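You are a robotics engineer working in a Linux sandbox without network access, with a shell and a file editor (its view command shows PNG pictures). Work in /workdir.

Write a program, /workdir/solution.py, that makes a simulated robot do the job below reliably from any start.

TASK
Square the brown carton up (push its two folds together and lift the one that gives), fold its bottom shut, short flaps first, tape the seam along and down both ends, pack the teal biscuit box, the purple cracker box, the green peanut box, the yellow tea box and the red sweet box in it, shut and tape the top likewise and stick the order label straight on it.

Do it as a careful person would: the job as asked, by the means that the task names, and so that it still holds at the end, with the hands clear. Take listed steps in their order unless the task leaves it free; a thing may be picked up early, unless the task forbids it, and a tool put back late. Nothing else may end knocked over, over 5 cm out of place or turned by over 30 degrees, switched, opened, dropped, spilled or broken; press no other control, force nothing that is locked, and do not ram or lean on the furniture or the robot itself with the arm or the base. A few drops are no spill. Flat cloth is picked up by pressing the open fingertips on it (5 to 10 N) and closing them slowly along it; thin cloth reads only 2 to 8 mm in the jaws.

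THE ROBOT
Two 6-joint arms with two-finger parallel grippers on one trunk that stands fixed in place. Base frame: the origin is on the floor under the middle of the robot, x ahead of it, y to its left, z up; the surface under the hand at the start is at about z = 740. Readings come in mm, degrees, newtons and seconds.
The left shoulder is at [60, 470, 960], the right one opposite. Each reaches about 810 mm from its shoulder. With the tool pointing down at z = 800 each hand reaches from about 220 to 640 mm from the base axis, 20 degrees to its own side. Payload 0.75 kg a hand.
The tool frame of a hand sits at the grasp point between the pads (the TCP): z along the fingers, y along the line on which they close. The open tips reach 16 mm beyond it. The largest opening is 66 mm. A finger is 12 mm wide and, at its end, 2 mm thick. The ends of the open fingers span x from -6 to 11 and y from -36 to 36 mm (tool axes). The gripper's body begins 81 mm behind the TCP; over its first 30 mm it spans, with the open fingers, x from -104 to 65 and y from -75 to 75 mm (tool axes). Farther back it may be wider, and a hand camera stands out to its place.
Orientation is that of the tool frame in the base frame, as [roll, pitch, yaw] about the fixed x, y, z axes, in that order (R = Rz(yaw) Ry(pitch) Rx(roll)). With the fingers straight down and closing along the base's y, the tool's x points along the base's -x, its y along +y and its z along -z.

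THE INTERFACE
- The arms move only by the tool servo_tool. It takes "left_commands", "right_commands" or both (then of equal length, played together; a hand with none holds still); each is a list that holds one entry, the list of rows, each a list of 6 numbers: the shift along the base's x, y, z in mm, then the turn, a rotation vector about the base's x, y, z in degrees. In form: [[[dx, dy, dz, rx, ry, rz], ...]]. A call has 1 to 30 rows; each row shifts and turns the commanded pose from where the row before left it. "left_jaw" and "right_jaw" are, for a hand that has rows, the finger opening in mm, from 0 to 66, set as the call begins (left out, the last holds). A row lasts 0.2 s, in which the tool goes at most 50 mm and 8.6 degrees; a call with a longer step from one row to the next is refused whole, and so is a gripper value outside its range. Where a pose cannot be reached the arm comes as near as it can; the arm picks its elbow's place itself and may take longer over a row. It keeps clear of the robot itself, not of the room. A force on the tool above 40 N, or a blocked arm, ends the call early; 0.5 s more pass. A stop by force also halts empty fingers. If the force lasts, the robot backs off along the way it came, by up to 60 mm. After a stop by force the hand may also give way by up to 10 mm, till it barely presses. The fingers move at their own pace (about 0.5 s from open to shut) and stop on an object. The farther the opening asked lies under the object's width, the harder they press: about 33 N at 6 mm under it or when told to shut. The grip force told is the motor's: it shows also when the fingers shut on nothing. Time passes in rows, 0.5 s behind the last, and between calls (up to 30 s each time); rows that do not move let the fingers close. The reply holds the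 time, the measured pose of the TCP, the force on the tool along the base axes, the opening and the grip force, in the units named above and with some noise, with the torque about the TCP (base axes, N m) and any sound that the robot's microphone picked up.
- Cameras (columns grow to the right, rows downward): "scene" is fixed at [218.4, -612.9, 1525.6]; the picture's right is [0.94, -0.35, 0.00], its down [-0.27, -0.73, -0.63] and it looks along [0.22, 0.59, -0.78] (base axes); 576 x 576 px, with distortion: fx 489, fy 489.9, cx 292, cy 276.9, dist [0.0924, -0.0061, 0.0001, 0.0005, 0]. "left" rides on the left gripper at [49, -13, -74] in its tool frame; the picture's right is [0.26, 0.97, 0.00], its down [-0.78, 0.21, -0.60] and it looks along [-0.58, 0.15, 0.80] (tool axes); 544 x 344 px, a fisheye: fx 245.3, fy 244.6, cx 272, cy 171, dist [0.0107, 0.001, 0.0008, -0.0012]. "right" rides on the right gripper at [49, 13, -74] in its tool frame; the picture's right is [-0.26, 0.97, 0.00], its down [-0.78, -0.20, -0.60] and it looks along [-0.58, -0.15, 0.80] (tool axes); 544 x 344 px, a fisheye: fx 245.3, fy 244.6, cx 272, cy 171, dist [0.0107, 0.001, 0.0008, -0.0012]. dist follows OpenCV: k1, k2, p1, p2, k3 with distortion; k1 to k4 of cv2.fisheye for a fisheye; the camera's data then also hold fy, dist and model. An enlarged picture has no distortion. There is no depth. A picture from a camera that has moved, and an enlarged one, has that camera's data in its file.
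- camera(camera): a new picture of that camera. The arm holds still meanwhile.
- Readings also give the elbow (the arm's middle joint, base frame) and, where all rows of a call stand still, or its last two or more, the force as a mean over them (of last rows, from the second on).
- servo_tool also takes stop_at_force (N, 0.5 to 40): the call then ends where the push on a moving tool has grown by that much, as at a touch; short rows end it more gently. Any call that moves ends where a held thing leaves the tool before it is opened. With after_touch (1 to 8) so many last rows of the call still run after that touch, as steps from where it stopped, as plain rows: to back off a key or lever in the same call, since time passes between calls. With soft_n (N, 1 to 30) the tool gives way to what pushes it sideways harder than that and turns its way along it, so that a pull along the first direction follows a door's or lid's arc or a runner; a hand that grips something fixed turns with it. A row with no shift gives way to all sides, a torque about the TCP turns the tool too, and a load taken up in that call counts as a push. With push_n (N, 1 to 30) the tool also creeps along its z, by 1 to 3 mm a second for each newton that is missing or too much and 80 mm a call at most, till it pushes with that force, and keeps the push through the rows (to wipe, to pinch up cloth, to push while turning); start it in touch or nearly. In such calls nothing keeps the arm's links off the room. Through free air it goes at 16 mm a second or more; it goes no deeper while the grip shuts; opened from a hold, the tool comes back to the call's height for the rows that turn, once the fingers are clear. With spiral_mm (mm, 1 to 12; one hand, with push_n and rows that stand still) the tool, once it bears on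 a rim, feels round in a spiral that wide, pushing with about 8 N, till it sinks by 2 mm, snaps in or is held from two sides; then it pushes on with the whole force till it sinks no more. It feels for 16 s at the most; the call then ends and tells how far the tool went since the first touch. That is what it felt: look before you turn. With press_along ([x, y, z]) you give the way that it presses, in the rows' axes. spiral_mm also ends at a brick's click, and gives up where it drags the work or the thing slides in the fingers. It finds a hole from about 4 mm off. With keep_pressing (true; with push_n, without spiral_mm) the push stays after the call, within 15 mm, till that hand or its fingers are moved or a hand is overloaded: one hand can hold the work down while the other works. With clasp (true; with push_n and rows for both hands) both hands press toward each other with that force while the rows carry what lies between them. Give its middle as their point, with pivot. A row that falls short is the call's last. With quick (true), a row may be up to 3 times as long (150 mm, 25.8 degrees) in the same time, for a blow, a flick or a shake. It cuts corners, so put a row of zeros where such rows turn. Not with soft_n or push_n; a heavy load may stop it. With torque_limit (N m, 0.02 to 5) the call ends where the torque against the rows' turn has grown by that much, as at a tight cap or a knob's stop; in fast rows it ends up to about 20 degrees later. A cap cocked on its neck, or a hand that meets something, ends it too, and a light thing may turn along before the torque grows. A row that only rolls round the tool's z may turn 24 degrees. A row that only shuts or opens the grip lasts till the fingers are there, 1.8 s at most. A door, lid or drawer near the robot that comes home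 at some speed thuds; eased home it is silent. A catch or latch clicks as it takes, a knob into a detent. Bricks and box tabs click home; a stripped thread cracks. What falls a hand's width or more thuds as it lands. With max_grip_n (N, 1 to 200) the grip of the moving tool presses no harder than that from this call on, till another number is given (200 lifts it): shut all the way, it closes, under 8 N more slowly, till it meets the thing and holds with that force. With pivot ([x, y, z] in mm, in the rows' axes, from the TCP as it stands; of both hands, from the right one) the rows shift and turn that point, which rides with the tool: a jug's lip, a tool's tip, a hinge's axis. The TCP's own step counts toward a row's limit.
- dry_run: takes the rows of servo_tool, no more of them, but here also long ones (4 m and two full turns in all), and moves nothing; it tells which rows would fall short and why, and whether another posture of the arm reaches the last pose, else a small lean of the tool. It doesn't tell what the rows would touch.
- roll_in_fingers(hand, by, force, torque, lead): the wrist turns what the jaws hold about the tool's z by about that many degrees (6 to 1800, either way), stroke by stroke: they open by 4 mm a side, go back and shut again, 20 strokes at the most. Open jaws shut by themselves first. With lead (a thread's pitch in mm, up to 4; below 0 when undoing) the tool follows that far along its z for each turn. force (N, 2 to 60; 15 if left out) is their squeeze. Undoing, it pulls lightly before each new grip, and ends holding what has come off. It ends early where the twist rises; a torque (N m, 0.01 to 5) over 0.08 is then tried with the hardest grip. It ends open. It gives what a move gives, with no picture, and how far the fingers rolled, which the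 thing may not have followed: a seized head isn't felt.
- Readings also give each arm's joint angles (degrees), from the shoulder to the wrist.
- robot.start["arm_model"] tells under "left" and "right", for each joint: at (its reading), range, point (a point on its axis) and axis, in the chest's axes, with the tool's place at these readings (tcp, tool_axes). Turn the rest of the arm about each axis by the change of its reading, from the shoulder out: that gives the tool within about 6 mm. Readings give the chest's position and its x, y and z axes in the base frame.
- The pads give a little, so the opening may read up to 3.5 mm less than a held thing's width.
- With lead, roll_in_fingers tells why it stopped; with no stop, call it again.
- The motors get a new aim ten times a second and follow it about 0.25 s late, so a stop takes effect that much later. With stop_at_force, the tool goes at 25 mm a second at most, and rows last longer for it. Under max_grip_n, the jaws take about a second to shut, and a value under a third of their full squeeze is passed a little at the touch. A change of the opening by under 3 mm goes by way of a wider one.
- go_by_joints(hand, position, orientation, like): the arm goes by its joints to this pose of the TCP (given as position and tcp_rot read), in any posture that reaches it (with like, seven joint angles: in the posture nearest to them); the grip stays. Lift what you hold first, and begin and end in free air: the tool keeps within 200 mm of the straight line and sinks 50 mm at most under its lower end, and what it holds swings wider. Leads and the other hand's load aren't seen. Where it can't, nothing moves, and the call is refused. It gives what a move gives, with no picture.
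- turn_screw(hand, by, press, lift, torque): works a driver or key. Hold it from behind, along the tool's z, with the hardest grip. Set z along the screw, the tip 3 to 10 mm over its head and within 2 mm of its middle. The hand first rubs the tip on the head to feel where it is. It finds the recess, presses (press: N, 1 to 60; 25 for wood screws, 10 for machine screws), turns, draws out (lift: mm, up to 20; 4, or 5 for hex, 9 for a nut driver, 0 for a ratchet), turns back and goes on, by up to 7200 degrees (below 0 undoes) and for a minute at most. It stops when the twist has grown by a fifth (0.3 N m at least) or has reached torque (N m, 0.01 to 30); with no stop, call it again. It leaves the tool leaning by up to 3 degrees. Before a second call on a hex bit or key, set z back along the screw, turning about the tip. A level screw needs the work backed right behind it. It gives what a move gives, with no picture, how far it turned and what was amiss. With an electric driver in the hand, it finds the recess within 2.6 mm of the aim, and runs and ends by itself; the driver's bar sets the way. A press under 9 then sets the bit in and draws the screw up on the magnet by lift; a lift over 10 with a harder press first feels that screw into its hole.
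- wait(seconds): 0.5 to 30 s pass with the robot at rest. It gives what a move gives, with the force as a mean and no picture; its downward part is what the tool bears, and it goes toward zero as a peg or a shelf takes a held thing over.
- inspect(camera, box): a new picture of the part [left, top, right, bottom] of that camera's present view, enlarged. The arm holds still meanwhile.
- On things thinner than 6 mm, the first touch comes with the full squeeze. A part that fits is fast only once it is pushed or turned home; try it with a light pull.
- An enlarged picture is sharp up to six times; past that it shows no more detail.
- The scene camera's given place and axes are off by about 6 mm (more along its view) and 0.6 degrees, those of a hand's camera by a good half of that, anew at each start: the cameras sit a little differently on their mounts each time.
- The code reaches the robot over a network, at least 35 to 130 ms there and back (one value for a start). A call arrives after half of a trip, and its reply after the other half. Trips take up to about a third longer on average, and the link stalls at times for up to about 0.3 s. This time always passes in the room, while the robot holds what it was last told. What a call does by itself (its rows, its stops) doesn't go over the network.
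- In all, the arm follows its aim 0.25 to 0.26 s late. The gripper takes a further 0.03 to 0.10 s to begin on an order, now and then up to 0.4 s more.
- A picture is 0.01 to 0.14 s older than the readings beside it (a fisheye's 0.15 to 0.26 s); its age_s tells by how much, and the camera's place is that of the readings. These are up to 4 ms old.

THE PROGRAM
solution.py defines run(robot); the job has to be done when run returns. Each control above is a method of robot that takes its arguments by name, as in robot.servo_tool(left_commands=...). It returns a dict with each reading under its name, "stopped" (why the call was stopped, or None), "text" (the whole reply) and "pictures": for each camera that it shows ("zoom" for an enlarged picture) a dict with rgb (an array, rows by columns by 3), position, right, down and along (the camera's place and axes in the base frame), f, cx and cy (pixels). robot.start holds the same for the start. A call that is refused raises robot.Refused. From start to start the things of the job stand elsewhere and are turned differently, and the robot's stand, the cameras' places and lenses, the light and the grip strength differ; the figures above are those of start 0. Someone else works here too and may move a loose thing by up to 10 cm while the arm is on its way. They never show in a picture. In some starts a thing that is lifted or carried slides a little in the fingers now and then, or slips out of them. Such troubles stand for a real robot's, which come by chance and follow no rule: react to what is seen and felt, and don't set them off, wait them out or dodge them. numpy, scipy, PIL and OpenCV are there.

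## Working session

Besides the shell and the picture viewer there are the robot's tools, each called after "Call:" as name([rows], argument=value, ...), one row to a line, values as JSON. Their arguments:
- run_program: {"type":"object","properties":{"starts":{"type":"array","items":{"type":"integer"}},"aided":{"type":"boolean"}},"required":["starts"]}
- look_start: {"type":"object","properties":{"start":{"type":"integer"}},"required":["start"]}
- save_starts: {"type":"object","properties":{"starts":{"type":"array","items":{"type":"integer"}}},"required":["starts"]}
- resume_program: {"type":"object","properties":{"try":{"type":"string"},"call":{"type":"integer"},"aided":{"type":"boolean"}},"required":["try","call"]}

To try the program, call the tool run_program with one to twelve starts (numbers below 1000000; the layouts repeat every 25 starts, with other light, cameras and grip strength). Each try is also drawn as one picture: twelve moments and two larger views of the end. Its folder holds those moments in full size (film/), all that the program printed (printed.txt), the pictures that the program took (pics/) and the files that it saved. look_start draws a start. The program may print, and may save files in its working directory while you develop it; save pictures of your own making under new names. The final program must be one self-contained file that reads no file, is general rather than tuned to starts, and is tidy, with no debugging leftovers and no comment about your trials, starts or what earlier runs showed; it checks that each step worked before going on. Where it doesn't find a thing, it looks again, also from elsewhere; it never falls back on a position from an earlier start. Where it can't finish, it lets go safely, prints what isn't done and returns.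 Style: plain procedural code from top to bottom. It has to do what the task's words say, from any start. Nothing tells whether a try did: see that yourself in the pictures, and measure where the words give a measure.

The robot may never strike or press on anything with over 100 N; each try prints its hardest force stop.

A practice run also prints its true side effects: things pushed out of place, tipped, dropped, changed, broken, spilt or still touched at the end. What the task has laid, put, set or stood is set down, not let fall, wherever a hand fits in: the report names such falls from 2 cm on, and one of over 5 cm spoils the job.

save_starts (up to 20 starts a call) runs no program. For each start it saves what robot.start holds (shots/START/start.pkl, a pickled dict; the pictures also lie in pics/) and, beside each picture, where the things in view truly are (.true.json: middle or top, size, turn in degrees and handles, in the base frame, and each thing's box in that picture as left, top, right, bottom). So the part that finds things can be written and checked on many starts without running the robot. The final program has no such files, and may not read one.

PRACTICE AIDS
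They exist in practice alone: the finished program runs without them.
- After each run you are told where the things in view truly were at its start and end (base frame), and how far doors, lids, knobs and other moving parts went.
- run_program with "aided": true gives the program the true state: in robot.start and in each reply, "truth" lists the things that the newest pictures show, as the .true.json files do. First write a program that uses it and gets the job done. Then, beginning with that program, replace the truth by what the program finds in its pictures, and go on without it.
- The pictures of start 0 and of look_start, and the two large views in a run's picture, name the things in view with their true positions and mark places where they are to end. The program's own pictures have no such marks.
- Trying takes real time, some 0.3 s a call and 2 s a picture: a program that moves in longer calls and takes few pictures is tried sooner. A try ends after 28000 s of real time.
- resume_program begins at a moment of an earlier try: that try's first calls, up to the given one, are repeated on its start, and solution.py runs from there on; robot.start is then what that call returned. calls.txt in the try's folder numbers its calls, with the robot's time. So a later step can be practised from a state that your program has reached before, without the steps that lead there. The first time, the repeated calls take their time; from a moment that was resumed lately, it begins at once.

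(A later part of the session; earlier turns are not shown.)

```bash
cd /workdir; cat src/88_places* src/90_run*; cat exp/full.py
```

```text
# ---------------------------------------------------------------- where the carton should stand

CLOSING_TURNS, SQUARE_TURNS = (130, 136, 142, 148), (80, 90, 100)


def task(arm, options, jaw, ignore=("carton",), load=EMPTY, least=0):
    best = choose(arm, options, jaw, [*ignore, *ARMS], load, least)
    return best.score if best else -math.inf


def task_scores(carton, tasks):
    """The scores that the tasks would have if the carton stood so, one after the other."""
    scores, blocks = tasks(carton), carton_blocks(carton)
    while True:
        noted, S.room["carton"] = S.room["carton"], blocks
        score, S.room["carton"] = next(scores, None), noted
        if score is None:
            return
        yield score


def rating(carton, tasks):
    """The score of the hardest of the tasks."""
    worst = math.inf
    for score in task_scores(carton, tasks):
        if (worst := min(worst, score)) == -math.inf:
            break
    return worst


def taping_tasks(carton):
    yield task("right", taping_options(carton), 22, ("carton", "gun"), SEATED_GUN)
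    yield task("left", steadying_options(carton), 0)
    yield task("left", holding_options(carton), 62)
    yield task("right", gun_options(S.place["gun"]), 50, ("gun", "table"))


def closing_tasks(carton):
    """Folding the flaps turns the carton a little and draws it towards the robot."""
    yield from taping_tasks(carton)
    for side in (NEAR, FAR):
        yield task("right", long_flap_options(carton, side), 36)
    for side in (LEFT_END, RIGHT_END):
        yield task("right", short_flap_options(carton, side), 66)
    for turn in (-4, 4):
        yield max(min(taping_tasks(standing(carton.pose @ pose((0, 15, 0), rz(turn)), carton.legs))), 5)


def ready_for(packers):
    return [name for name in BOXES if name in S.room and packer_for(name, S.place[name], packers, 10)]


def packing_tasks(carton):
    """Better the more boxes can be packed from where they lie, and if the carton can be closed on the spot."""
    packers = packers_of(carton)
    yield 10 * len(ready_for(packers)) + 10 * len(packers) + 0.6 * max(0, rating(carton, closing_tasks)) if packers else -math.inf


def labelling_tasks(carton):
    yield task("left", dabbing_options(carton), 44)
    yield max(min(task("right", laying_options(carton, peeling.roll), 0), task("right", [peeling], 24, ("label",)))
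              for peeling in peeling_options(S.place["label"]))


def ranked_places(start, turns, shape, tasks):
    """Places for a carton with these legs and flaps, the best for the tasks first. A place is rated only as far as needed."""
    queue = []
    for k, (x, y, turn) in enumerate(itertools.product((375, 395, 415, 435), range(-270, 131, 20), turns)):
        carton = standing(on_table(x, y, turn), *shape)
        room = free_round("carton", carton_blocks(carton))
        if room > 15 and y < S.leftmost - 60:
            penalty = norm((carton.pose - start)[:3, 3]) / 70 + abs(x - 410) / 12 - min(room, 45) / 4
            heapq.heappush(queue, (-math.inf, k, penalty, carton.pose, task_scores(carton, tasks)))
    while queue:
        cost, k, penalty, place, scores = heapq.heappop(queue)
        if (score := next(scores, None)) is None:
            yield place
        elif score > -math.inf:
            heapq.heappush(queue, (max(cost, penalty - score), k, penalty, place, scores))


def best_place(start, turns, shape, tasks, can_bring, preferred=None):
    """The best place among those that the carton can be brought to, if possible a preferred one."""
    ranked = filter(can_bring, ranked_places(start, turns, shape, tasks))
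    best = next(ranked, None)
    if best is None:
        raise Trouble("there is no good place for the carton")
    return next(filter(preferred, itertools.islice(itertools.chain([best], ranked), 25)), best) if preferred else best


def can_clasp(poses, drivers, pivots, low=60, wide=HALF_WIDE):
    """Whether the hands can take the carton through these poses, in which it reaches this low and this wide."""
    swept = [b for C in poses[1:] for b in placed(C, [between((-HALF_LONG, -wide, -low), (HALF_LONG, wide, 0))])]
    return free_round("carton", swept) > 0 and task("left", drivers, 60) > 0 and task("right", pivots, 0, least=3) > -8


def standing_place(tube):
    return best_place(tube.pose, CLOSING_TURNS, (LEGS,), closing_tasks, lambda place: task("right", standing_options(tube, place), 50) > 0)


def can_turn_over(carton, place):
    poses, drivers, pivots = turning_options(carton, place)
    return can_clasp(poses[:-2], drivers, pivots, 125, 105)


def can_slide(carton, place):
    return norm(difference(carton.pose, place)) > 15 and can_clasp(*sliding_options(carton, place))


def boxes_beyond_reach(place):
    """The boxes that the hands do not get at, one after the other, if the open carton stands there."""
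    noted, S.room = S.room, {**S.room, "carton": carton_blocks(standing(place, 0))}
    while name := next((name for name in BOXES if name in S.room and (can_grip(name) or best_pull(name))), None):
        del S.room[name]
    left_over, S.room = BOXES.keys() & S.room.keys(), noted
    return left_over


def reaching_tasks(carton):
    yield 20 if (packers := packers_of(carton)) else -math.inf
    beyond = boxes_beyond_reach(carton.pose)
    yield 16 + 4 * bool(ready_for(packers)) - 4 * len(beyond) if len(beyond) + len(S.packed) < len(BOXES) else -math.inf


def packing_place(carton):
    return best_place(carton.pose, CLOSING_TURNS + SQUARE_TURNS, (0,), packing_tasks, functools.partial(can_turn_over, carton),
                      lambda place: not boxes_beyond_reach(place))


def shove_for(tasks, turns):
    carton = S.carton
    slide_carton(best_place(carton.pose, turns, (carton.legs, carton.flaps), tasks, functools.partial(can_slide, carton)))


def make_room_for(tasks, turns):
    """Shoves the carton to a better place, unless the tasks can be done where it stands."""
    if rating(S.carton, tasks) < 4:
        shove_for(tasks, turns)


# ---------------------------------------------------------------- the job

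def recover(arms=ARMS):
    """After a mishap the hands get clear, put back what they carry and park; then what has gone astray is looked for."""
    for arm in arms:
        name = S.load[arm].name
        if name in (*BOXES, "gun") and opening(arm) < 12:
            below = where(arm) @ inverse(S.held)
            S.load[arm] = EMPTY
            note_place(name, on_table(*below[:2, 3], turn_of(below), S.place[name][2, 3] - TABLE))
            S.mislaid.add(name)
        if not parked(arm):
            back_off(arm)
    for arm in arms:
        name = S.load[arm].name
        if name == "gun":
            put_gun_back()
        elif name in BOXES:
            put_box(arm, name, [from_above(S.place[name] @ S.held)])
    park(*arms)
    for name in sorted(S.mislaid):
        if name in BOXES and distances(middle_of(name)[None], stacked(S.room["carton"])).min() < 60 and S.carton.legs == 0:
            if lies_in_carton(name, peer(middle_of("carton"), UP)):
                S.packed.append(name)
                S.mislaid.remove(name)
                del S.room[name]
                continue
        find(name)


def attempt(step, tries, arms=ARMS):
    for k in range(1, tries + 1):
        try:
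            if k > 1:
                recover(arms)
            return step()
        except Trouble as trouble:
            if k == tries:
                raise
            print(f"Trying again: {trouble}.")


def erect():
    for _ in range(8):
        park(*ARMS)
        find("carton")
        if S.carton.legs:
            return
        if S.carton.angle > 72:
            stand_up(standing_place(S.carton))
        elif S.carton.angle > 15 or (better := squaring_place(S.carton)) is S.carton:
            square_up()
        elif better:
            drag_tube(better.pose)
        else:
            clear_left_fold()
    raise Trouble("the carton does not stand yet")


def fold_flaps():
    """Folds the short flaps, then the long ones, which the left hand goes on holding."""
    find("carton")
    if min(S.carton.flaps[:2]) < 80:
        make_room_for(closing_tasks, CLOSING_TURNS)
    for side in (RIGHT_END, LEFT_END) * 2:
        if S.carton.flaps[side] < 80:
            fold_short_flap(side)
            find("carton")
    if min(S.carton.flaps[:2]) == 0:
        raise Trouble("a short flap stands open")
    make_room_for(taping_tasks, CLOSING_TURNS)
    fold_long_flap(NEAR)
    find("carton")
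    if S.carton.flaps[NEAR] == 0:
        note_carton(with_flaps(S.carton, {RIGHT_END: 70, LEFT_END: 70}))
        raise Trouble("the short flaps are in the way of the long ones")
    fold_long_flap(FAR)
    hold_flaps()
    find("carton")
    if min(S.carton.flaps[2:]) < 80:
        raise Trouble("a long flap stands open")


def seal():
    """Shuts the flaps and tapes them. Tells where tape is missing afterwards."""
    attempt(fold_flaps, 5)
    attempt(fetch_gun, 4, ["right"])
    tape_seam()
    put_gun_back()
    park(*ARMS)
    find("carton")
    if min(S.carton.flaps[2:]) < 80:
        raise Trouble("the tape does not hold the flaps")
    return bare_places()


def close_and_tape():
    if attempt(seal, 3):
        S.doubts += [f"no tape was seen on the {place}" for place in attempt(seal, 2)]


def turn_upright():
    find("carton")
    if S.carton.legs:
        turn_over(packing_place(S.carton))
        park(*ARMS)
        find("carton")
    if S.carton.legs:
        raise Trouble("the carton is still bottom up")


def pack():
    while len(S.packed) < len(BOXES):
        pack_box()
    park(*ARMS)


def fetch_label():
    find("carton")
    make_room_for(labelling_tasks, SQUARE_TURNS + (110, 120))
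    peel_label()


def stick_label():
    if S.load["right"].name:
        lay_label()
    smooth_label()
    park(*ARMS)


def label():
    attempt(fetch_label, 4)
    attempt(stick_label, 3)
    find("carton")
    if not label_is_straight():
        S.doubts.append("the label was not seen straight on the carton")


def run(robot):
    steps = [("finding the things", lambda: attempt(find_everything, 2)), ("squaring the carton up", lambda: attempt(erect, 12)),
             ("shutting and taping its bottom", close_and_tape), ("turning it over", lambda: attempt(turn_upright, 3)),
             ("packing the boxes", lambda: attempt(pack, 14)), ("shutting and taping its top", close_and_tape), ("labelling it", label)]
    take_over(robot)
    try:
        while steps:
            steps[0][1]()
            del steps[0]
    except Trouble as trouble:
        print(f"Stopped: {trouble}. Not done: {', '.join(what for what, _ in steps)}.")
        S.mislaid.clear()
        with contextlib.suppress(Trouble):
            recover()
    for doubt in S.doubts:
        print(f"Not confirmed: {doubt}.")
import traceback, time, os
IS_MOCK = os.getcwd() == '/tmp'
OUT = open(f'/tmp/mm{sys.argv[1]}' if IS_MOCK else 'marks.txt', 'w')
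CAP = 1400
_print = print
def print(*a, **k):
    _print(*a, **k, file=OUT, flush=True)
    if str(a[0]).startswith(('Trying', 'Stopped', 'Not conf')): _print(f'[{len(LOG)} t{S.reading["time_s"]:.0f} {STAGE[0]}]', *a)
class Cap(Exception): pass
_call2 = call
def call(name, **kw):
    r = _call2(name, **kw)
    if r.get('time_s', 0) > CAP and not CAPPED: CAPPED.append(1); raise Cap()
    return r
CAPPED = []
def tagged(tag):
    if not MOCK[0]: LOG[-1][3]['tag'] = tag
def state(c): return f"{c.pose[:2, 3].round()} h{turn_of(c.pose):.0f} " + (f'angle {c.angle:.0f}' if c.legs is None else f'legs {c.legs} {[round(a) for a in c.flaps]}')
if IS_MOCK:
    def find_everything():
        layout_room(int(sys.argv[1])); S.scene = look('scene'); choose_parking(S.scene.pose[:3, 3], S.middle); both(*S.parking.values())
    def spot(name, views, span=NEARBY):
        if name == 'carton': S.rivals = []
        return span != (14, 14)
    def views_of(point, size): S.robot.t += 1.2; return []
    def measure_gun(): S.robot.t += 1.2
    def bare_places(): return []
    def lies_in_carton(name, views): return True
    def label_is_straight(): return True
    def touch_down(t): return dict.fromkeys(t, 0)
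    FD = [400]
    def finger_distance():
        FD[0] -= 3
        return FD[0]
else:
    _spot, _fit, _measure_gun, _tape_shows, _colour_area, _calibrate = spot, fit, measure_gun, tape_shows, colour_area, calibrate
    FITS = []
    def fit(*a, **k):
        r = _fit(*a, **k); FITS.append(r); return r
    def calibrate(views):
        b = _calibrate(views); print('inliers', np.bincount(b.view[b.errors < 1.2])); return b
    def spot(name, views, span=NEARBY):
        FITS.clear(); t0 = time.process_time(); before = S.place[name]; r = _spot(name, views, span); tagged(name); b = best_of(FITS)
        o = f"  <{len(LOG)}> {name} {''.join(v.camera[0] for v in views[:4])} {'ok' if r else 'NO'} {[round(f.score) for f in FITS]} {' '.join(f'{p[0]:.2f}/{p[1]:.1f}' for p in b.parts)} "
        o += state(S.carton) if name == 'carton' else f"{S.place[name][:2, 3].round()} h{turn_of(S.place[name]):.0f}" + (' SIDE' if name in BOXES and S.sizes[name][2] != BOXES[name][2] else '')
        d = difference(before, S.place[name]); o += f' moved {d[0]:.0f},{d[1]:.0f},{d[5]:.0f}'
        try:
            c = true_carton() if name == 'carton' else None; T = c.pose if c else true_place(name); d = difference(T, S.place[name])
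            o += f' err {d[0]:.0f},{d[1]:.0f},{wrap(d[5], 180):.1f}' + (' TRUE' + state(c).split(']', 1)[1] if c else '')
        except Exception: pass
        print(o, f'{time.process_time() - t0:.1f}s'); return r
    def measure_gun():
        try: _measure_gun()
        finally: tagged('held gun'); b = FITS[-1]; print(f'  <{len(LOG)}> held gun', round(b.score), b.parts, S.held[:3, 3], 'beta', round(heading((-S.held[2, 2], S.held[0, 2]))))
    def tape_shows(view, face, start, end):
        r = _tape_shows(view, face, start, end); print('     tape', view.camera, face[:3, 3].round(), r and round(r, 2)); return r
    def colour_area(view, kind, T, half):
        r = _colour_area(view, kind, T, half); print('     area', view.camera, kind, round(r)); return r
    _lis = label_is_straight
    def label_is_straight():
        r = _lis(); b = FITS[-1]; print('label', r, b.score, b.parts, apply(inverse(S.carton.pose), b.pose[:3, 3]), round(turn_of(b.pose) - turn_of(S.carton.pose), 1)); return r
def logged(name):
    f = globals()[name]
    def g(*a, **k):
        print(f'== {name} {[x for x in a if isinstance(x, (str, int))]} call {len(LOG)} t {S.reading["time_s"]:.0f} cpu {time.process_time():.0f}')
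        STAGE[0] = name
        r = f(*a, **k)
        if name == 'pull_nearer' and r: print('   -> pulled to', S.place[a[0]][:2, 3], round(turn_of(S.place[a[0]])))
        if name.endswith('place'): print('   ->', r[:2, 3], round(turn_of(r)))
        return r
    globals()[name] = g
STAGE = ['']
for name in ('square_up clear_left_fold drag_tube stand_up best_place fold_short_flap fold_long_flap hold_flaps fetch_gun tape_seam put_gun_back turn_over slide_carton '
             'pack_box pick_box put_box pull_nearer peel_label lay_label smooth_label recover peer').split(): logged(name)
def guarded(f, *a):
    try: f(*a); _print('end', S.reading['time_s'], 'cpu', round(time.process_time()), 'in', STAGE[0])
    except Exception as e:
        traceback.print_exc(file=OUT); _print('FAILED in', STAGE[0], 'call', len(LOG), 't', S.reading['time_s'], repr(e))
    if not MOCK[0]: close_up(middle_of('carton'), 480)
_run = run
def run(robot):
    if not MOCK[0]: note(robot.start)
    guarded(_run, robot)
```

```bash
cd /workdir; cat src/80_pack* src/85_label*; cat src/20_calib* | head -130
```

```text
# ---------------------------------------------------------------- packing

GRIP_DEPTH, GRIP_INSET, PACK_TILT = 10, 15, 26
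UNDERSIDE = vec(12.3, 0, 0)


def box_grasp(name, turn, along, tilt, roll=0, depth=GRIP_DEPTH):
    """The tool pose in a box's frame."""
    return pose(R=rz(turn)) @ tip(vec(along, 0, S.sizes[name][2] / 2 - depth), aim(0, tilt, roll))


def from_above(T, cost=0.0, **more):
    return option([shifted(T, UP * 55 - T[:3, 2] * 15), T], cost, **more)


def packing_grasps(name, T):
    grasps = [(box_grasp(name, turn, S.sizes[name][0] / 2 - GRIP_INSET, tilt), tilt) for turn in (0, 180) for tilt in (14, 20, 26)]
    return [from_above(T @ grasp, (tilt - 14) / 3, grasp=grasp) for grasp, tilt in grasps]


def jaw_for(name):
    return min(66, S.sizes[name][1] + 20)


def holds_box(arm, name):
    return -5 < opening(arm) - S.sizes[name][1] < 3


def pick_box(arm, name, options):
    """Grips the box in the best of these ways and lifts it."""
    park(ARMS[arm == "left"])
    best = close_in(arm, name, options, jaw_for(name))
    above, T = best.way
    S.mislaid.add(name)
    run_way(arm, shifted(T, UP * 20))
    settle(arm)
    run_way(arm, T, speed=10)
    if (where(arm) - T)[2, 3] < 5:
        settle(arm)
        run_way(arm, goal(arm), 0, hold=3)
    mark("gripped")
    if not holds_box(arm, name):
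        raise Trouble(f"the fingers missed the {name} box")
    to_tool = inverse(best.grasp)
    take_up(arm, load_of(name, [block(to_tool, S.sizes[name])], 1, to_tool[:3, 3]), best.grasp)
    run_way(arm, above, speed=18)
    mark("lifted")
    if not holds_box(arm, name):
        raise Trouble(f"the {name} box slipped in the fingers")


def put_box(arm, name, places):
    best = approach(arm, places, opening(arm), f"a place for the {name} box", least=-2)
    T = best.way[1]
    run_way(arm, shifted(T, UP * 12))
    settle(arm)
    run_regardless(arm, shifted(T, -UP), speed=8, hold=1)
    S.load[arm] = EMPTY
    note_place(name, T @ inverse(S.held))
    run_way(arm, goal(arm), jaw_for(name), hold=2)
    run_way(arm, best.way[0], speed=20)


def packer_for(name, T, packers, least):
    """The arm that can grip a box lying so in the way that packing needs, if there is one."""
    ranked = [(best.score, arm) for arm in packers if (best := choose(arm, packing_grasps(name, T), jaw_for(name), [name, *ARMS], least=5))]
    return max(ranked)[1] if ranked and max(ranked)[0] > least else None


def handy_places(name, carrier, packers):
    """Places on the table from which the box can be packed, the likeliest first."""
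    places = []
    for arm, x, y, swing in itertools.product(packers, range(345, 630, 35), range(-330, 340, 35), (0, -25, 25)):
        reach = [norm((x, y) - SHOULDER[a][:2]) for a in (arm, carrier)]
        T = on_table(x, y, heading((x, y) - SHOULDER[arm][:2]) + swing, S.sizes[name][2] / 2)
        if max(reach) < 690 and y < S.leftmost and (room := free_round(name, [block(T, S.sizes[name])])) > 20:
            places.append((sum(max(0, r - 540) for r in reach) + abs(swing) - 2 * min(room, 50), T))
    return (T for _, T in sorted(places, key=lambda place: place[0]) if packer_for(name, T, packers, 16))


def any_grasps(name, T):
    grasps = [(box_grasp(name, turn, along * S.sizes[name][0], tilt, roll, 14), tilt / 15 + abs(along) * 4)
              for turn in (0, 180) for along in (0, -0.3) for tilt in (0, 18, 34, 48) for roll in (0, 180)]
    return [from_above(T @ grasp, cost, grasp=grasp) for grasp, cost in grasps]


def carry_nearer(name, packers):
    """Carries the box to a handy place, if a hand can grip it where it lies."""
    ranked = [(best.score, arm, best) for arm in ARMS for grasp in any_grasps(name, S.place[name])
              if (best := choose(arm, [grasp], jaw_for(name), [name, *ARMS], least=5))]
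    places = {arm: list(itertools.islice(handy_places(name, arm, packers), 80)) for arm in {entry[1] for entry in ranked}}
    for _, arm, grasp in sorted(ranked, key=lambda entry: -entry[0]):
        ends = [from_above(T @ pose(R=rz(turn)) @ grasp.grasp, k / 5) for k, T in enumerate(places[arm]) for turn in (0, 180)]
        end = choose(arm, ends, jaw_for(name), [name, *ARMS], least=8)
        if end:
            pick_box(arm, name, [option(grasp.way, grasp=grasp.grasp)])
            put_box(arm, name, [option(end.way)])
            return True
    return False


def can_grip(name):
    return any(choose(arm, any_grasps(name, S.place[name]), jaw_for(name), [name, *ARMS], least=5) for arm in ARMS)


@functools.cache
def within_reach(name, x, y, turn):
    """Whether a hand could grip the box there if nothing else were on the table."""
    grasps, things = any_grasps(name, on_table(x, y, turn, S.sizes[name][2] / 2)), [*BOXES, "carton", *ARMS]
    return any(choose(arm, grasps, jaw_for(name), things, least=5) for arm in ARMS)


def pulling_options(arm, name):
    """The fingers' undersides bear on a far edge of the box's top and pull it to where it can be gripped, or at least nearer."""
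    T, size = S.place[name], S.sizes[name]
    outwards, options = heading(T[:3, 3] - SHOULDER[arm]), []
    for side, slant, distance in itertools.product(range(4), (0, -18, 18, -35, 35), (45, 80, 120)):
        edge = T @ pose(R=rz(90 * side)) @ pose((size[side % 2] / 2, 0, size[2] / 2))
        pull = rz(turn_of(edge) + slant)[:, 0] * -distance
        before, after = (norm((T[:3, 3] + step - SHOULDER[arm])[:2]) for step in (0, pull))
        if abs(wrap(turn_of(edge) - outwards)) > 75 or before > 780 or after < 400:
            continue
        room = free_round(name, [block(shifted(T, pull * t), size) for t in (0.25, 0.5, 0.75, 1)])
        if room < 6 or not ((handy := within_reach(name, *np.round((T[:3, 3] + pull)[:2]), round(turn_of(T)))) or after < before - 35):
            continue
        cost = max(after - 540, 0) / 4 - min(room, 25) / 2 + distance / 20 + abs(slant) / 8 - 30 * handy
        for along, swing, tilt in itertools.product((0, -0.28, 0.28), (0, -20, 20), (38, 46, 54, 62, 69)):
            press = tip(apply(edge, (0, along * size[1 - side % 2], 0)), aim(outwards + swing, tilt), UNDERSIDE)
            askew, end = abs(wrap(turn_of(edge) - outwards - swing)), shifted(press, pull)
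            if askew < 60:
                way = [shifted(press, UP * 40), press, end, shifted(end, UP * 50)]
                options.append(option(way, cost + askew / 10 + abs(along) * 12 + max(0, tilt - 50) / 2, arm=arm))
    return options


def best_pull(name):
    pulls = [best for arm in ARMS if (best := choose(arm, pulling_options(arm, name), 4, [name, *ARMS]))]
    return best_of(pulls) if pulls else None


def pull_nearer(name):
    """Pulls the box nearer, if a hand can do that."""
    if not (best := best_pull(name)):
        return False
    arm = best.arm
    park(ARMS[arm == "left"])
    _, press, end, away = close_in(arm, name, [option(best.way)], 4).way
    pull = (end - press)[:3, 3]
    S.mislaid.add(name)
    run_way(arm, shifted(press, UP * 14))
    settle(arm)
    run_way(arm, [press, pressing(press, -UP * 5)], speed=6, hold=1)
    mark("pressed")
    run_way(arm, pressing(end, unit(pull) * 2 - UP * 5), speed=10, hold=1)
    mark("dragged")
    run_way(arm, [end, away], speed=15)
    note_place(name, shifted(S.place[name], pull))
    find(name)
    return True


def next_box():
    """The next box to pack and the arm for it, after moving boxes or the carton where that is needed."""
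    names = [name for name in BOXES if name not in S.packed]
    for _ in range(10):
        packers = packers_of(S.carton)
        for group in (names[:-1], names[-1:]) if packers else ():
            for name in group:
                if arm := packer_for(name, S.place[name], packers, 10):
                    return name, arm
            awkward = [name for name in group if not packer_for(name, S.place[name], ARMS, 10)]
            if (any(carry_nearer(name, packers) for name in group) or any(carry_nearer(name, ARMS) for name in awkward)
                    or any(map(pull_nearer, awkward))):
                break
        else:
            shove_for(reaching_tasks, (90, 115, 136))
    raise Trouble("the hands cannot get at the remaining boxes")


def in_carton(carton, u, z):
    """The hand leans across the carton, so that its two cameras pass the long flaps."""
    return carton.pose @ tip(vec(u, -44, z), ry(-u / 5) @ aim(-90, PACK_TILT))


def packers_of(carton):
    way = [in_carton(carton, *place) for place in ((0, 262), (-37, 102), (-37, 57), (37, 57), (37, 102))]
    return [arm for arm in ARMS if choose(arm, [option(way)], 50, ["carton", *ARMS], least=0)]


def slot(widths):
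    """For the last of the boxes with these widths: where along the carton it is lowered, how far it pushes and where it stays.

    The hand fits only into the middle, so each box is lowered there and pushes the one before it aside. The fifth goes on top.
    """
    first, second, third = (widths + [0, 0])[:3]
    right, left = max(-37, first + second / 2 - 108.5), min(37, 108.5 - second - third / 2)
    gaps = [(right - second / 2 + face) / 2 for face in (34 - second / 2, left - 1 - third / 2)]
    return ((-30,) * 3, (29, right, 34), (gaps[0], left, left - 1), (gaps[1],) * 3, (0,) * 3)[len(widths) - 1]


def lies_in_carton(name, views):
    inside = S.carton.pose @ pose(UP * 55)
    return any(colour_area(view, name, inside, (HALF_LONG - 8, HALF_WIDE - 8)) > 500 for view in views)


def pack_box():
    name, arm = next_box()
    pick_box(arm, name, packing_grasps(name, S.place[name]))
    lowered, pushed, stays = slot([S.sizes[box][1] for box in S.packed + [name]])
    floor = 8 + (max(S.sizes[box][2] for box in S.packed[2:]) if len(S.packed) == 4 else 0)
    height = max(57, floor + 2 - apply(in_carton(standing(np.eye(4), 0), 0, 0), S.load[arm].points)[:, 2].min())
    way = [in_carton(S.carton, u, z) for u, z in ((0, 262), (lowered, height + 45), (lowered, height))]
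    _, inside, down = close_in(arm, "carton", [option(way)], opening(arm), least=-2).way
    settle(arm, within=4)
    run_way(arm, inside, speed=20)
    settle(arm)
    mark("in")
    run_regardless(arm, down, speed=8)
    mark("down")
    if pushed != lowered:
        run_regardless(arm, in_carton(S.carton, pushed, height), speed=8, hold=1)
        mark("pushed")
        run_regardless(arm, in_carton(S.carton, stays, height), speed=12)
    run_way(arm, goal(arm), S.sizes[name][1] + 11, hold=2)
    S.load[arm] = EMPTY
    S.packed.append(name)
    mark("released")
    run_way(arm, [in_carton(S.carton, stays, height + 45), in_carton(S.carton, 0, 235)], speed=25)
    views = views_near("carton")
    if not (lies_in_carton(name, views) or lies_in_carton(name, peer(middle_of("carton"), UP))):
        S.doubts.append(f"the {name} box was not seen in the carton")
    spot("carton", views)


# ---------------------------------------------------------------- labelling

PINCH, LABEL_PITCH, LABEL_ASIDE = 13, 26, 34
FREE_LENGTH = LABEL[0] - PINCH


def pinch(T, along, above, roll):
    """The fingers close one above the other, pointing along the x of this frame."""
    return T @ tip(vec(along, 0, above), aim(0, 90 - LABEL_PITCH, roll))


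def peeling_options(L):
    places = ((-45, 2), (0, 2), (-2, 18), (-18, 65), (-30, 110))
    return [option([pinch(L, PINCH - LABEL[0] / 2 + along, above, roll) for along, above in places], roll=roll) for roll in (90, -90)]


def label_place(carton):
    return carton.pose @ pose((0, LABEL_ASIDE, HEIGHT))


def laying_options(carton, roll):
    """The label's hanging end touches first; the fingers then swing down round that end."""
    arc = [(LABEL[0] / 2 - math.sqrt((FREE_LENGTH - 1.5) ** 2 - min(above, 64) ** 2), above) for above in (110, 72, 64, 48, 32, 20, 12)]
    return [option([pinch(label_place(carton), *place, roll) for place in arc + [(-70, 14), (-90, 60)]])]


def dab(carton, along, above, tilt):
    return label_place(carton) @ tip(vec(along, 0, above), aim(180, tilt))


def dabbing_options(carton):
    places = ((0, 70), (0, 0), (48, 0), (-48, 0))
    return [option([dab(carton, *place, tilt) for place in places], abs(tilt - 42) / 4, tilt=tilt) for tilt in (34, 42, 50, 58)]


def peel_label():
    best = close_in("right", "label", peeling_options(S.place["label"]), 24)
    before, at, *away = best.way
    run_way("right", before)
    settle("right")
    run_way("right", at, speed=10)
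    settle("right")
    run_way("right", at, 0, hold=3)
    mark("pinched")
    run_way("right", away, speed=8)
    mark("peeled")
    if spot("label", views_near("label"), (14, 14)):
        raise Trouble("the label stayed on its feeder")
    hanging = block(inverse(at) @ shifted(S.place["label"], vec(0, 0, -30)), (100, 76, 64))
    S.load["right"], S.pinch_roll = load_of("label", [hanging], 0, np.zeros(3)), best.roll


def press_label(tilt, *spots):
    for along in spots:
        run_way("left", [dab(S.carton, along, 11, tilt), pressing(dab(S.carton, along, 0, tilt), -UP * 10)], speed=10, hold=2)
        if along != spots[-1]:
            run_way("left", dab(S.carton, along, 11, tilt), speed=15)


def lay_label():
    """The left hand holds the label down while the right one lets go of it."""
    _, ready, *arc, out, away = close_in("right", "carton", laying_options(S.carton, S.pinch_roll), 0, least=-5).way
    run_way("right", ready)
    settle("right")
    mark("ready")
    S.load["right"] = EMPTY
    run_regardless("right", arc, speed=5, hold=2)
    mark("laid")
    press_label(approach("left", dabbing_options(S.carton), 44, "the label", ["carton", "right"]).tilt, 0)
    mark("held")
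    run_way("right", shifted(arc[-1], UP * 4), 8, hold=2)
    run_way("right", out, speed=5)
    mark("out")
    run_way("right", away)
    park("right")
    run_way("left", [goal("left"), shifted(goal("left"), UP * 70)], speed=20)


def smooth_label():
    tilt = approach("left", dabbing_options(S.carton), 44, "the label", ["carton"]).tilt
    press_label(tilt, -17, -34, -50, 17, 34, 50)
    run_way("left", dab(S.carton, 50, 70, tilt))
    mark("dabbed")


def label_is_straight():
    def shows(views):
        found = fit(sights_of(views, "carton"), label_model(False), label_place(S.carton), (28, 28, 20), 7)
        return found.parts[1][0] > 0.4 and abs(wrap(turn_of(found.pose) - turn_of(S.carton.pose))) < 6

    return shows(views_near("carton")) or shows(peer(label_place(S.carton)[:3, 3], UP))


# ---------------------------------------------------------------- cameras and their calibration

SURVEY = np.array([[29, 32, 60, 0, 86, 91], [79, 9, 124, -77, 73, 161], [56, -9, 141, -53, 79, 38],
                   [67, -4, 126, -80, 66, -12], [27, 29, 72, 32, 82, -8], [10, 37, 66, 59, 88, -140],
                   [-19, -21, 148, 75, 54, -38]], float)
TEXTURED_PLANES = ((pose((0, 0, 770)), (250, 760, -700, 420)),
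                   (pose((810, 0, 850), frame((-0.87, 0, 0.49), (0, 1, 0))), (-130, 160, -900, 400)))
OPEN_FINGERS = np.array([[(0, 116), (55, 124), (196, 94), (198, 132), (144, 242), (114, 320), (130, 344), (0, 344)],
                         [(349, 132), (332, 160), (351, 260), (356, 344), (544, 344), (534, 236), (505, 216), (470, 214)]])
SHUT_FINGERS = np.array([[(150, 150), (195, 150), (274, 114), (276, 150), (262, 240), (255, 320), (262, 344), (80, 344)],
                         [(274, 114), (262, 150), (264, 260), (264, 344), (450, 344), (425, 215), (405, 185), (360, 170)]])


def true_camera(view, offset, mount, scene_error):
    if view.camera == "scene":
        return stepped(view.given, scene_error)
    arm = view.camera
    local = inverse(forward(arm, view.q)) @ view.given
    return forward(arm, view.q + offset[arm]) @ stepped(local, mount[arm])


def as_view(camera, picture):
    u, _, vt = np.linalg.svd(np.column_stack([picture[k] for k in ("right", "down", "along")]))
    view = SimpleNamespace(camera=camera, rgb=np.ascontiguousarray(picture["rgb"]),
                           given=pose(picture["position"], u @ vt), model=picture.get("model"),
                           dist=picture.get("dist"), centre=vec(picture["cx"], picture["cy"]),
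                           focal=vec(picture["f"], picture.get("fy", picture["f"])),
                           q=None if camera == "scene" else read_joints(camera))
    view.pose = true_camera(view, S.offset, S.mount, S.scene_error)
    view.arms = [b for arm in ARMS if arm != camera for b in arm_blocks(arm, S.q[arm], opening(arm))]
    view.free, view.maps = np.ones(view.rgb.shape[:2], np.uint8), {}
    if view.model == "fisheye":
        free = cv2.circle(0 * view.free, (272, 171), 266, 1, -1)
        for finger in SHUT_FINGERS + (OPEN_FINGERS - SHUT_FINGERS) * opening(camera) / 66:
            cv2.fillPoly(free, [finger.astype(np.int32)], 0)
        view.free = free if camera == "left" else free[:, ::-1].copy()
    return view


def look(camera):
    return as_view(camera, call("camera", camera=camera)["pictures"][camera])


def distortion(view, r):
    """The factor by which the lens stretches the radius r."""
    if not view.model:
        return 1 + 0 * r
    k = view.dist if view.model == "fisheye" else (view.dist[0], view.dist[1], view.dist[4], 0)
    r2 = r * r
    return 1 + r2 * (k[0] + r2 * (k[1] + r2 * (k[2] + r2 * k[3])))


def project(view, points):
    """Picture coordinates; pixel (0, 0) has its middle at (0, 0)."""
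    x, y, z = np.float32(np.tensordot(view.pose[:3, :3].T, points, (1, -1)).T - view.pose[:3, 3] @ view.pose[:3, :3]).T
    across = np.sqrt(x * x + y * y) + 1e-6
    r = np.minimum(np.arctan2(across, z), 1.5)
    if view.model != "fisheye":
        r = np.tan(np.minimum(r, 1.1))
    scale = r * distortion(view, r) / across
    return np.stack([p * scale * f + c - 0.5 for p, f, c in zip((x, y), view.focal.tolist(), view.centre.tolist())], -1)


def local_rays(view, pixels):
    p = (np.asarray(pixels, float) + 0.5 - view.centre) / view.focal
    seen = r = norm(p) + 1e-9
    for _ in range(6):
        r = seen / distortion(view, r)
    angle = r if view.model == "fisheye" else np.arctan(r)
    return np.concatenate([p * (np.sin(angle) / seen)[..., None], np.cos(angle)[..., None]], -1)


def rays(view, pixels):
    return local_rays(view, pixels) @ view.pose[:3, :3].T


def sample(image, pixels, smooth=cv2.INTER_LINEAR):
    """The image's values at these places; zero outside it."""
    flat = pixels.reshape(-1, 2).astype(np.float32)
    padded = np.vstack([flat, np.zeros((1024 - len(flat) % 1024, 2), np.float32)]).reshape(-1, 1024, 2)
    values = cv2.remap(image, padded, None, smooth).reshape(-1, *image.shape[2:])
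    return values[:len(flat)].reshape(*pixels.shape[:-1], *image.shape[2:])


def plane_features(view, plane, extent, step=1.2):
    """Keypoints of the picture as it would look from straight above the plane."""
    x, y = np.meshgrid(np.arange(extent[0], extent[1], step), np.arange(extent[3], extent[2], -step))
    points = apply(plane, np.dstack([x, y, 0 * x]))
    pixels = project(view, points)
    flat = sample(cv2.cvtColor(view.rgb, cv2.COLOR_RGB2GRAY), pixels, cv2.INTER_CUBIC)
    usable = sample(view.free, pixels, cv2.INTER_NEAREST) * (unit(view.pose[:3, 3] - points) @ plane[:3, 2] > 0.3)
    sift = cv2.SIFT_create(1200, contrastThreshold=0.02)
    keys, marks = sift.detectAndCompute(flat, cv2.erode(usable, np.ones((7, 7))))
    if marks is None:
        keys, marks = [], np.zeros((0, 128), np.float32)
    at = (np.array([k.pt for k in keys]).reshape(-1, 2) - 0.25) * step
    points = apply(plane, np.column_stack([extent[0] + at[:, 0], extent[3] - at[:, 1], 0 * at[:, 0]]))
    return SimpleNamespace(points=points, rays=local_rays(view, project(view, points)),
                           marks=np.sqrt(marks / marks.sum(1, keepdims=True)), turns=vec(*[k.angle for k in keys]))


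def matched_points(views, features, strict):
    """Points seen in three or more views: for each sighting its view, its point's number, its ray and its place."""
    first = np.cumsum([0] + [len(f.points) for f in features])
    links = [np.zeros((0, 2), int)]
    for (i, a), (j, b) in itertools.combinations(enumerate(features), 2):
        if min(len(a.points), len(b.points)) < 5:
            continue
        alike = a.marks @ b.marks.T
        alike[norm(a.points[:, None] - b.points) > (60 if strict else 130)] = 0
        alike[np.abs(wrap(a.turns[:, None] - b.turns)) > 25] = 0
        if strict:
            A, B = views[i].pose, views[j].pose
            planes = unit(np.cross(A[:3, 3] - B[:3, 3], a.rays @ A[:3, :3].T))
            alike[np.abs(planes @ B[:3, :3] @ b.rays.T) > 0.015] = 0
        partner, (second, best) = alike.argmax(1), np.partition(alike, -2, axis=1)[:, -2:].T
        good = (alike.argmax(0)[partner] == np.arange(len(partner))) & (1 - best < 0.5 * (1 - np.maximum(second, 0.8)))
        if good.sum() >= 4:
            links.append(np.column_stack([first[i] + np.flatnonzero(good), first[j] + partner[good]]))
    links = np.vstack(links)
    label = connected_components(coo_matrix((np.ones(len(links)), links.T), shape=(first[-1],) * 2), False)[1]
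    kept = np.flatnonzero(np.bincount(label)[label] >= 3)
    return (np.searchsorted(first, kept, "right") - 1, label[kept],
            np.vstack([f.rays for f in features])[kept], np.vstack([f.points for f in features])[kept])


def adjust(views, bundle, heights=None):
    """Fits joint offsets, camera mounts and points to the sightings. Returns the sightings' errors in pixels."""
```

```bash
cd /workdir; sed -n 130,242p src/20_calib*; cat dev/b1.py; cat dev/tail.py; cat tools/build.py; cat tools/mockall.sh tools/mres.sh; cat /tmp/edit1.py
```

```text
    """Fits joint offsets, camera mounts and points to the sightings. Returns the sightings' errors in pixels."""
    def cameras(x, among):
        return [true_camera(v, dict(zip(ARMS, (x[:6], x[6:12]))), dict(zip(ARMS, (x[12:18], x[18:24]))), x[24:])
                for v in among]

    spread = np.r_[[1, 1, 1, 3, 3, 3] * 2, [2.5, 2.5, 2.5, 0.3, 0.3, 0.3] * 2, [8, 8, 8, 0.6, 0.6, 0.6]] / 2
    x = np.concatenate([*S.offset.values(), *S.mount.values(), S.scene_error])
    view_of, point_of, points = bundle.view, bundle.point, bundle.points
    side = unit(np.cross(bundle.rays, (0, 1, 0)))
    sides = np.stack([side, np.cross(bundle.rays, side)], 1) * 245
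    for n in range(18):
        poses = np.array(cameras(x, views))
        moves = np.array([[difference(a, b) * 100 for a, b in zip(poses, cameras(x + 0.01 * e, views))]
                          for e in np.eye(30)]).transpose(1, 2, 0)
        axes = np.einsum("nij,nkj->nki", poses[view_of, :3, :3], sides)
        line = points[point_of] - poses[view_of, :3, 3]
        miss = np.einsum("nki,ni->nk", axes, unit(line))
        weight = (1 + (norm(miss) / max(0.7, 20 * 0.6 ** n)) ** 2) ** (-0.5 if n < 7 else -1)
        by_point = (axes - miss[..., None] * unit(line)[:, None]) * (weight / norm(line))[:, None, None]
        by_turn = np.radians(np.cross(axes, unit(line)[:, None])) * weight[:, None, None]
        by_x = np.concatenate([-by_point, by_turn], 2) @ moves[view_of]
        errors = miss * weight[:, None]
        own, mixed = np.tile(np.eye(3) * 1e-5, (len(points), 1, 1)), np.zeros((len(points), 3, 30))
        pull = np.zeros((len(points), 3))
        np.add.at(own, point_of, by_point.transpose(0, 2, 1) @ by_point)
        np.add.at(mixed, point_of, by_point.transpose(0, 2, 1) @ by_x)
        np.add.at(pull, point_of, np.einsum("nki,nk->ni", by_point, errors))
        if heights is not None:
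            known = heights > 0
            own[known, 2, 2] += 0.5
            pull[known, 2] += 0.5 * (points[known, 2] - heights[known])
        own = np.linalg.inv(own)
        flat = by_x.reshape(-1, 30)
        normal = flat.T @ flat + np.diag(spread ** -2.0) - mixed.reshape(-1, 30).T @ (own @ mixed).reshape(-1, 30)
        slope = flat.T @ errors.ravel() + x / spread ** 2 - np.einsum("nij,ni->j", own @ mixed, pull)
        step = -np.linalg.solve(normal, slope)
        x = x + step
        points -= np.einsum("nij,nj->ni", own, pull + mixed @ step)
    S.offset, S.mount, S.scene_error = dict(zip(ARMS, (x[:6], x[6:12]))), dict(zip(ARMS, (x[12:18], x[18:24]))), x[24:]
    for view, T in zip(views, cameras(x, views)):
        view.pose = T
    return norm(miss)


def calibrate(views):
    """Finds the joints' zero errors and the cameras' true places from what the views have in common."""
    features = [[plane_features(view, *plane) for view in views] for plane in TEXTURED_PLANES]
    for strict in (False, True):
        found = [matched_points(views, of_plane, strict) for of_plane in features]
        labels = np.concatenate([2 * f[1] + k for k, f in enumerate(found)])
        view_of, _, directions, places = (np.concatenate(part) for part in zip(*found))
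        point_of = np.unique(labels, return_inverse=True)[1]
        if len(point_of) < 200:
            raise Trouble("the pictures have too little in common to calibrate the arms")
        points = np.array([np.median(places[point_of == k], 0) for k in range(point_of.max() + 1)])
        bundle = SimpleNamespace(view=view_of, point=point_of, rays=directions, points=points)
        bundle.errors = adjust(views, bundle)
    return bundle


def survey(middle):
    """Pictures of the table, whose things lie round this y, from both hands in very different postures."""
    views, turn = [], vec(np.clip(-middle / 10, -5, 25), 0, 0, 0, 0, 0)
    for q in SURVEY:
        both(q + turn, q - turn, speed=45, turn=8, jaws=dict.fromkeys(ARMS, 66), hold=1)
        views += [look(arm) for arm in ARMS]
    both(*S.parking.values(), speed=45, turn=8)
    S.scene = look("scene")
    return views + [S.scene]


def close_up(point, size):
    """An enlarged picture from the fixed camera of a place that is this wide."""
    half = min(size / 2 * S.scene.focal[0] / norm(point - S.scene.pose[:3, 3]), 287)
    u, v = np.clip(project(S.scene, point), half, 576 - half)
    box = [int(u - half), int(v - half), int(u + half), int(v + half)]
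    return as_view("scene", call("inspect", camera="scene", box=box)["pictures"]["zoom"])


def views_of(point, size):
    """New pictures from those cameras that have the place in sight. The hands' cameras lag."""
    views = [close_up(point, size)]
    for arm in ARMS:
        x, y, z = apply(inverse(where(arm)), point) - (49, 0, -74)
        if norm((x, y, z)) < 520 and unit((x, y, z)) @ (-0.58, -0.15 * MIRROR[arm], 0.8) > 0.55:
            call("wait", seconds=0.5)
            views.append(look(arm))
    return views


def viewing_options(arm, point, normal):
    """Poses in which the hand's camera has a free view of a point on a surface that faces this way."""
    options, camera, things = [], vec(49, 13 * MIRROR[arm], -74), [b for blocks in S.room.values() for b in blocks]
    for towards, tilt, roll, distance in itertools.product(range(-180, 180, 30), (10, 30, 50), (0, 180), (210, 290)):
        R = aim(towards, tilt, roll)
        sight = R @ unit((-0.42, -0.11 * MIRROR[arm], 0.9))
        if -sight @ normal > 0.45 and not hidden(point - sight * distance, point[None], things, 25)[0]:
            options.append(option([tip(point - sight * distance, R, camera)], 25 * (1 + sight @ normal) + distance / 40))
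    return options


def peer(point, normal):
    """Pictures of the point from nearby: one, from the idle hand that gets the best view of it, or none."""
    idle = [arm for arm in ARMS if not S.load[arm].name and not S.force[arm].any()]
    ranked = [(best.score, arm, best.first) for arm in idle if (best := choose(arm, viewing_options(arm, point, normal), 66, least=14))]
    if not ranked:
        return []
    _, arm, q = max(ranked)
    travel(arm, q, 66)
    call("wait", seconds=0.5)
    view = look(arm)
    park(arm)
    return [view]
from data import *
B1=[f'079_start{n}' for n in (100,101,102,103,106,108,109,111,118,119,123)]
def loadb(run,first=None):
    st,log=getlog(run); files=sorted((f for f in glob.glob(f'/workdir/runs/{run}/pics/*.png') if '/000_' not in f),key=lambda f:int(f.split('/')[-1].split('_')[0]))
    idx={}; k=0
    for n,e in enumerate(log):
        if e[0] in('camera','inspect'): idx[n]=files[k]; k+=1
    return SimpleNamespace(run=run,st=st,log=log,idx=idx,tags=[n+1 for n,e in enumerate(log) if 'tag' in e[3]])
def setS(state): vars(S).update({k:(dict(v) if isinstance(v,dict) else list(v) if isinstance(v,list) else v) for k,v in state.items()})
def at(R,n):
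    """state after call n (1-based); the pictures that end there; truth"""
    V=[];m=n-1;t={}
    while m>=0 and R.log[m][0] in('camera','inspect','wait'):
        name,kw,r,st=R.log[m]
        if m<n-1 and 'tag' in st: break
        if name!='wait':
            setS(st); key=kw['camera'] if name=='camera' else 'zoom'; pic=dict(r['pictures'][key]); pic['rgb']=np.array(Image.open(R.idx[m]).convert('RGB'))
            V.insert(0,as_view(kw['camera'],pic))
            for x in r.get('truth') or []: t.setdefault(x['name'].replace('brown carton ',''),x)
        m-=1
    setS(R.log[n-1][3]); TRUTH.clear(); TRUTH.update(t)
    return V
def around(view,im,point,mm,size=300):
    c=project(view,point); h=max(12,mm/2*view.focal[0]/norm(point-view.pose[:3,3]))
    M=np.array([[size/2/h,0,size/2-c[0]*size/2/h],[0,size/2/h,size/2-c[1]*size/2/h]])
    return cv2.warpAffine(im,M,(size,size),flags=cv2.INTER_CUBIC),M
def label_im(im,text):
    im=im.copy(); cv2.putText(im,text,(3,14),0,.5,(255,255,0),1); return im


# ======== dev tail
import atexit, pickle, glob, copy, sys
np.set_printoptions(precision=1, suppress=True, linewidth=200)
LOG = []
TRUTH = {}
MOCK = [False]
_call = call
def snapshot(): return {k: v if k in ('scene', 'random') else dict(v) if k in ('room', 'load') else copy.deepcopy(v) for k, v in vars(S).items() if k != 'robot'}
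def note(r):
    if 'truth' in r:
        TRUTH.clear(); TRUTH.update({t['name'].replace('brown carton ', ''): t for t in r['truth']})
def call(name, **kw):
    r = _call(name, **kw); note(r); LOG.append((name, kw, {**r, 'pictures': {k: {a: b for a, b in p.items() if a != 'rgb'} for k, p in r.get('pictures', {}).items()}}, snapshot()))
    if r.get('stopped'): print(f'  [{len(LOG)}] STOP', r['stopped'])
    return r
def save_log():
    if hasattr(S, 'scene'):
        for e in LOG:
            if 'scene' in e[3]: e[3]['scene'].maps = {}
    if not MOCK[0] and hasattr(S, 'robot'): pickle.dump((FIRST[0] or S.robot.start, LOG), open('log2.pkl', 'wb'))
FIRST = [None]
atexit.register(save_log)
def resume(robot, run, n):
    st, log = pickle.load(open(logfile(run), 'rb'))
    FIRST[0] = st; LOG[:] = log[:n]; vars(S).update(copy.deepcopy(log[n - 1][3])); S.robot = robot
    for e in LOG: note(e[2])
    vars(S).setdefault('load', dict.fromkeys(ARMS, EMPTY))
    if log[n - 1][2].get('stopped'):
        for a in ARMS:
            if a + '_commands' in log[n - 1][1]: restart_from_reading(a)
    if MOCK[0]: robot.sync(S, LOG)
def show(tag='', arms=ARMS, W=np.eye(4)):
    if MOCK[0]: return
    o = f"[{len(LOG)}] {tag}"
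    for a in arms:
        T = where(a); Wi = inverse(W); p = apply(Wi, apply(T, FINGERTIP)); g = apply(Wi, apply(goal(a), FINGERTIP))
        o += f" |{a[0].upper()} {p.round().astype(int)} e{(p - g).round().astype(int)} r{norm(difference(goal(a), T)[3:]):.0f} F{(Wi[:3, :3] @ felt(a)).round().astype(int)} w{opening(a):.0f}"
    for l in S.reading['text'].split('\n'):
        if not l.startswith(('time_s', 'left_', 'right_', 'chest', 'left joints', 'right joints', 'stops so far', 'stopped')) and l.strip(): o += ' >>' + l[:160]
    print(o)

def logfile(run, name='log2.pkl'): return (glob.glob(f'/workdir/runs/{run}/{name}') or sorted(glob.glob(f'/workdir/runs/{run}*/{name}')))[0]
def resume_old(robot, run, n):
    st, log = pickle.load(open(logfile(run, 'log.pkl'), 'rb'))
    vars(S).update(pickle.load(open(logfile('044_start2'), 'rb'))[1][-1][3]); S.robot = robot; FIRST[0] = st
    for name, kw, r, cmd in log[:n]:
        note(r)
        if 'left_position' in r: S.reading = r
    for a in ARMS: restart_from_reading(a)
    S.command = {a: log[n - 1][3][a].copy() for a in ARMS}
    LOG[:] = [(name, kw, r, snapshot()) for name, kw, r, cmd in log[:n]]
    if MOCK[0]: robot.sync(S, LOG)
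KP = {'brown carton': (0, 0, -76.75), 'back wall': (0, 0, 76.75), 'left wall': (0, 111.75, 0), 'right wall': (0, -111.75, 0)}
for _e, _s in (('bottom', -1), ('top', 1)):
    KP.update({f'front {_e} flap': (_s * 55.5, 0, -76.75), f'back {_e} flap': (_s * 55.5, 0, 76.75), f'left {_e} flap': (_s * 51.5, 111.75, 0), f'right {_e} flap': (_s * 51.5, -111.75, 0)})
def carton_truth():
    """x: towards the top end, y: towards the left wall, z: towards the back wall"""
    a = np.array([KP[k] for k in TRUTH if k in KP], float); b = np.array([v['pivot'] if 'flap' in k else v['centre'] for k, v in TRUTH.items() if k in KP], float)
    R = Rotation.align_vectors(b - b.mean(0), a - a.mean(0))[0].as_matrix()
    return pose(b.mean(0) - R @ a.mean(0), R)
def work(K):
    u = K[:3, 1] * vec(1, 1, 0); u = unit(u if u[1] > 0 else -u)
    return pose(vec(K[0, 3], K[1, 3], 740), rz(heading(u)))
def kshow():
    K = carton_truth()
    if not MOCK[0]:
        print(f'  K{len(LOG)}', K[:3, 3].round(), 'up', round(-K[2, 0], 2), 'h', round(heading(K[:3, 1])), ' '.join(f"{''.join(w[0] for w in k.split()) if 'wall' in k else k.split()[0][:2]+k.split()[1][0].upper()}={v['now']:.0f}" for k, v in sorted(TRUTH.items()) if 'now' in v and ('wall' in k and k[0] == 'b' or 'flap' in k and abs(v['now']) > 2.5)))
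    return K
SCENE = []
def zoom(p, size=400):
    if not SCENE:
        st = FIRST[0] or S.robot.start; SCENE.append(as_view('scene', st['pictures']['scene']))
    v = SCENE[0]; v.pose = stepped(v.given, S.scene_error)
    uv = project(v, p); h = min(size / 2 * v.focal[0] / norm(np.asarray(p) - v.pose[:3, 3]), 287)
    u, w = np.clip(uv, h, 576 - h)
    return as_view('scene', call('inspect', camera='scene', box=[int(u - h), int(w - h), int(u + h), int(w + h)])['pictures']['zoom'])
_spell = spell_out
def spell_out(starts, paths, speed, turn):
    rows = _spell(starts, paths, speed, turn)
    for a in rows if MOCK[0] and 'room' in vars(S) and not QUIET[0] else ():
        o = ''; other = ARMS[a == 'left']
        for name, blocks in {**S.room, **({} if other in rows else {other: arm_blocks(other, S.q[other], opening(other))})}.items():
            st = stacked(blocks); c = min(clearance(a, r[0], st, opening(a), S.load[a]) for r in rows[a])
            if c < 8 and not (name == 'carton' and c > -1.9 and c < 8 and any(norm(r[1]) for r in rows[a])): o += f' {name} {c:.0f}'
        if o: print(f'   call {len(LOG) + 1} {a}:{o}')
    return rows
QUIET = [False]
def gun_truth():
    t = TRUTH['red tape gun']; c = vec(*t['centre']); v = c - vec(*t['handles'][0]); y = where('right')[:3, 1] * np.sign(GUN_HELD[1, 1])
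    x = unit(v - y * (v @ y))
    return pose(c, np.column_stack([x, y, np.cross(x, y)]))
def gshow():
    if MOCK[0] or 'red tape gun' not in TRUTH: return S.grasp
    G = inverse(gun_truth()) @ where('right'); print('  tool in gun', G[:3, 3], 'beta', round(heading((-G[2, 2], G[0, 2]))), {k: v for k, v in TRUTH['red tape gun'].items() if k in ('yaw', 'tilt')}); return G
"""build.py [exp file]: solution.py = src/* (+ dev tail + experiment)"""
import sys,glob
src=''.join(open(f).read() for f in sorted(glob.glob('/workdir/src/*.py')))
if len(sys.argv)>1: src+=open('/workdir/dev/tail.py').read()+open('/workdir/dev/stubs.py').read()+'\n\n'+open(sys.argv[1]).read()
open('/workdir/solution.py','w').write(src)
#!/bin/bash
# mockall.sh n n n : mock runs in the background on a copy of solution.py
cp /workdir/solution.py /tmp/sol_mock.py; rm -f /tmp/mk*
echo "$@" | tr ' ' '\n' | SOL=/tmp/sol_mock.py OMP_NUM_THREADS=1 OPENBLAS_NUM_THREADS=1 nice -n 19 xargs -P 2 -I{} sh -c 'timeout 400 python3 /workdir/tools/mock2.py {} > /tmp/mk{} 2>&1'
for n in "$@"; do echo "-- $n: $(grep -v '^!!' /tmp/mk$n | grep -v 'mock ok' | cut -c1-150 | tail -4 | tr '\n' '|') $(grep -E '^== (slide|drag|clear_left|put_box)|pulled' /tmp/mm$n | awk '{print $2=="pulled"?"pull":$2}' | sort | uniq -c | tr -s ' \n' ' ')"; done
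def sub(f,a,b,n=1):
    s=open(f).read(); assert a in s,(f,a); open(f,'w').write(s.replace(a,b) if n==0 else s.replace(a,b,n))
def cut(f,a,b,new):
    """replaces from a up to (not including) b; b None = end"""
    s=open(f).read(); i=s.index(a); j=len(s) if b is None else s.index(b,i+1); open(f,'w').write(s[:i]+new+s[j:])
```

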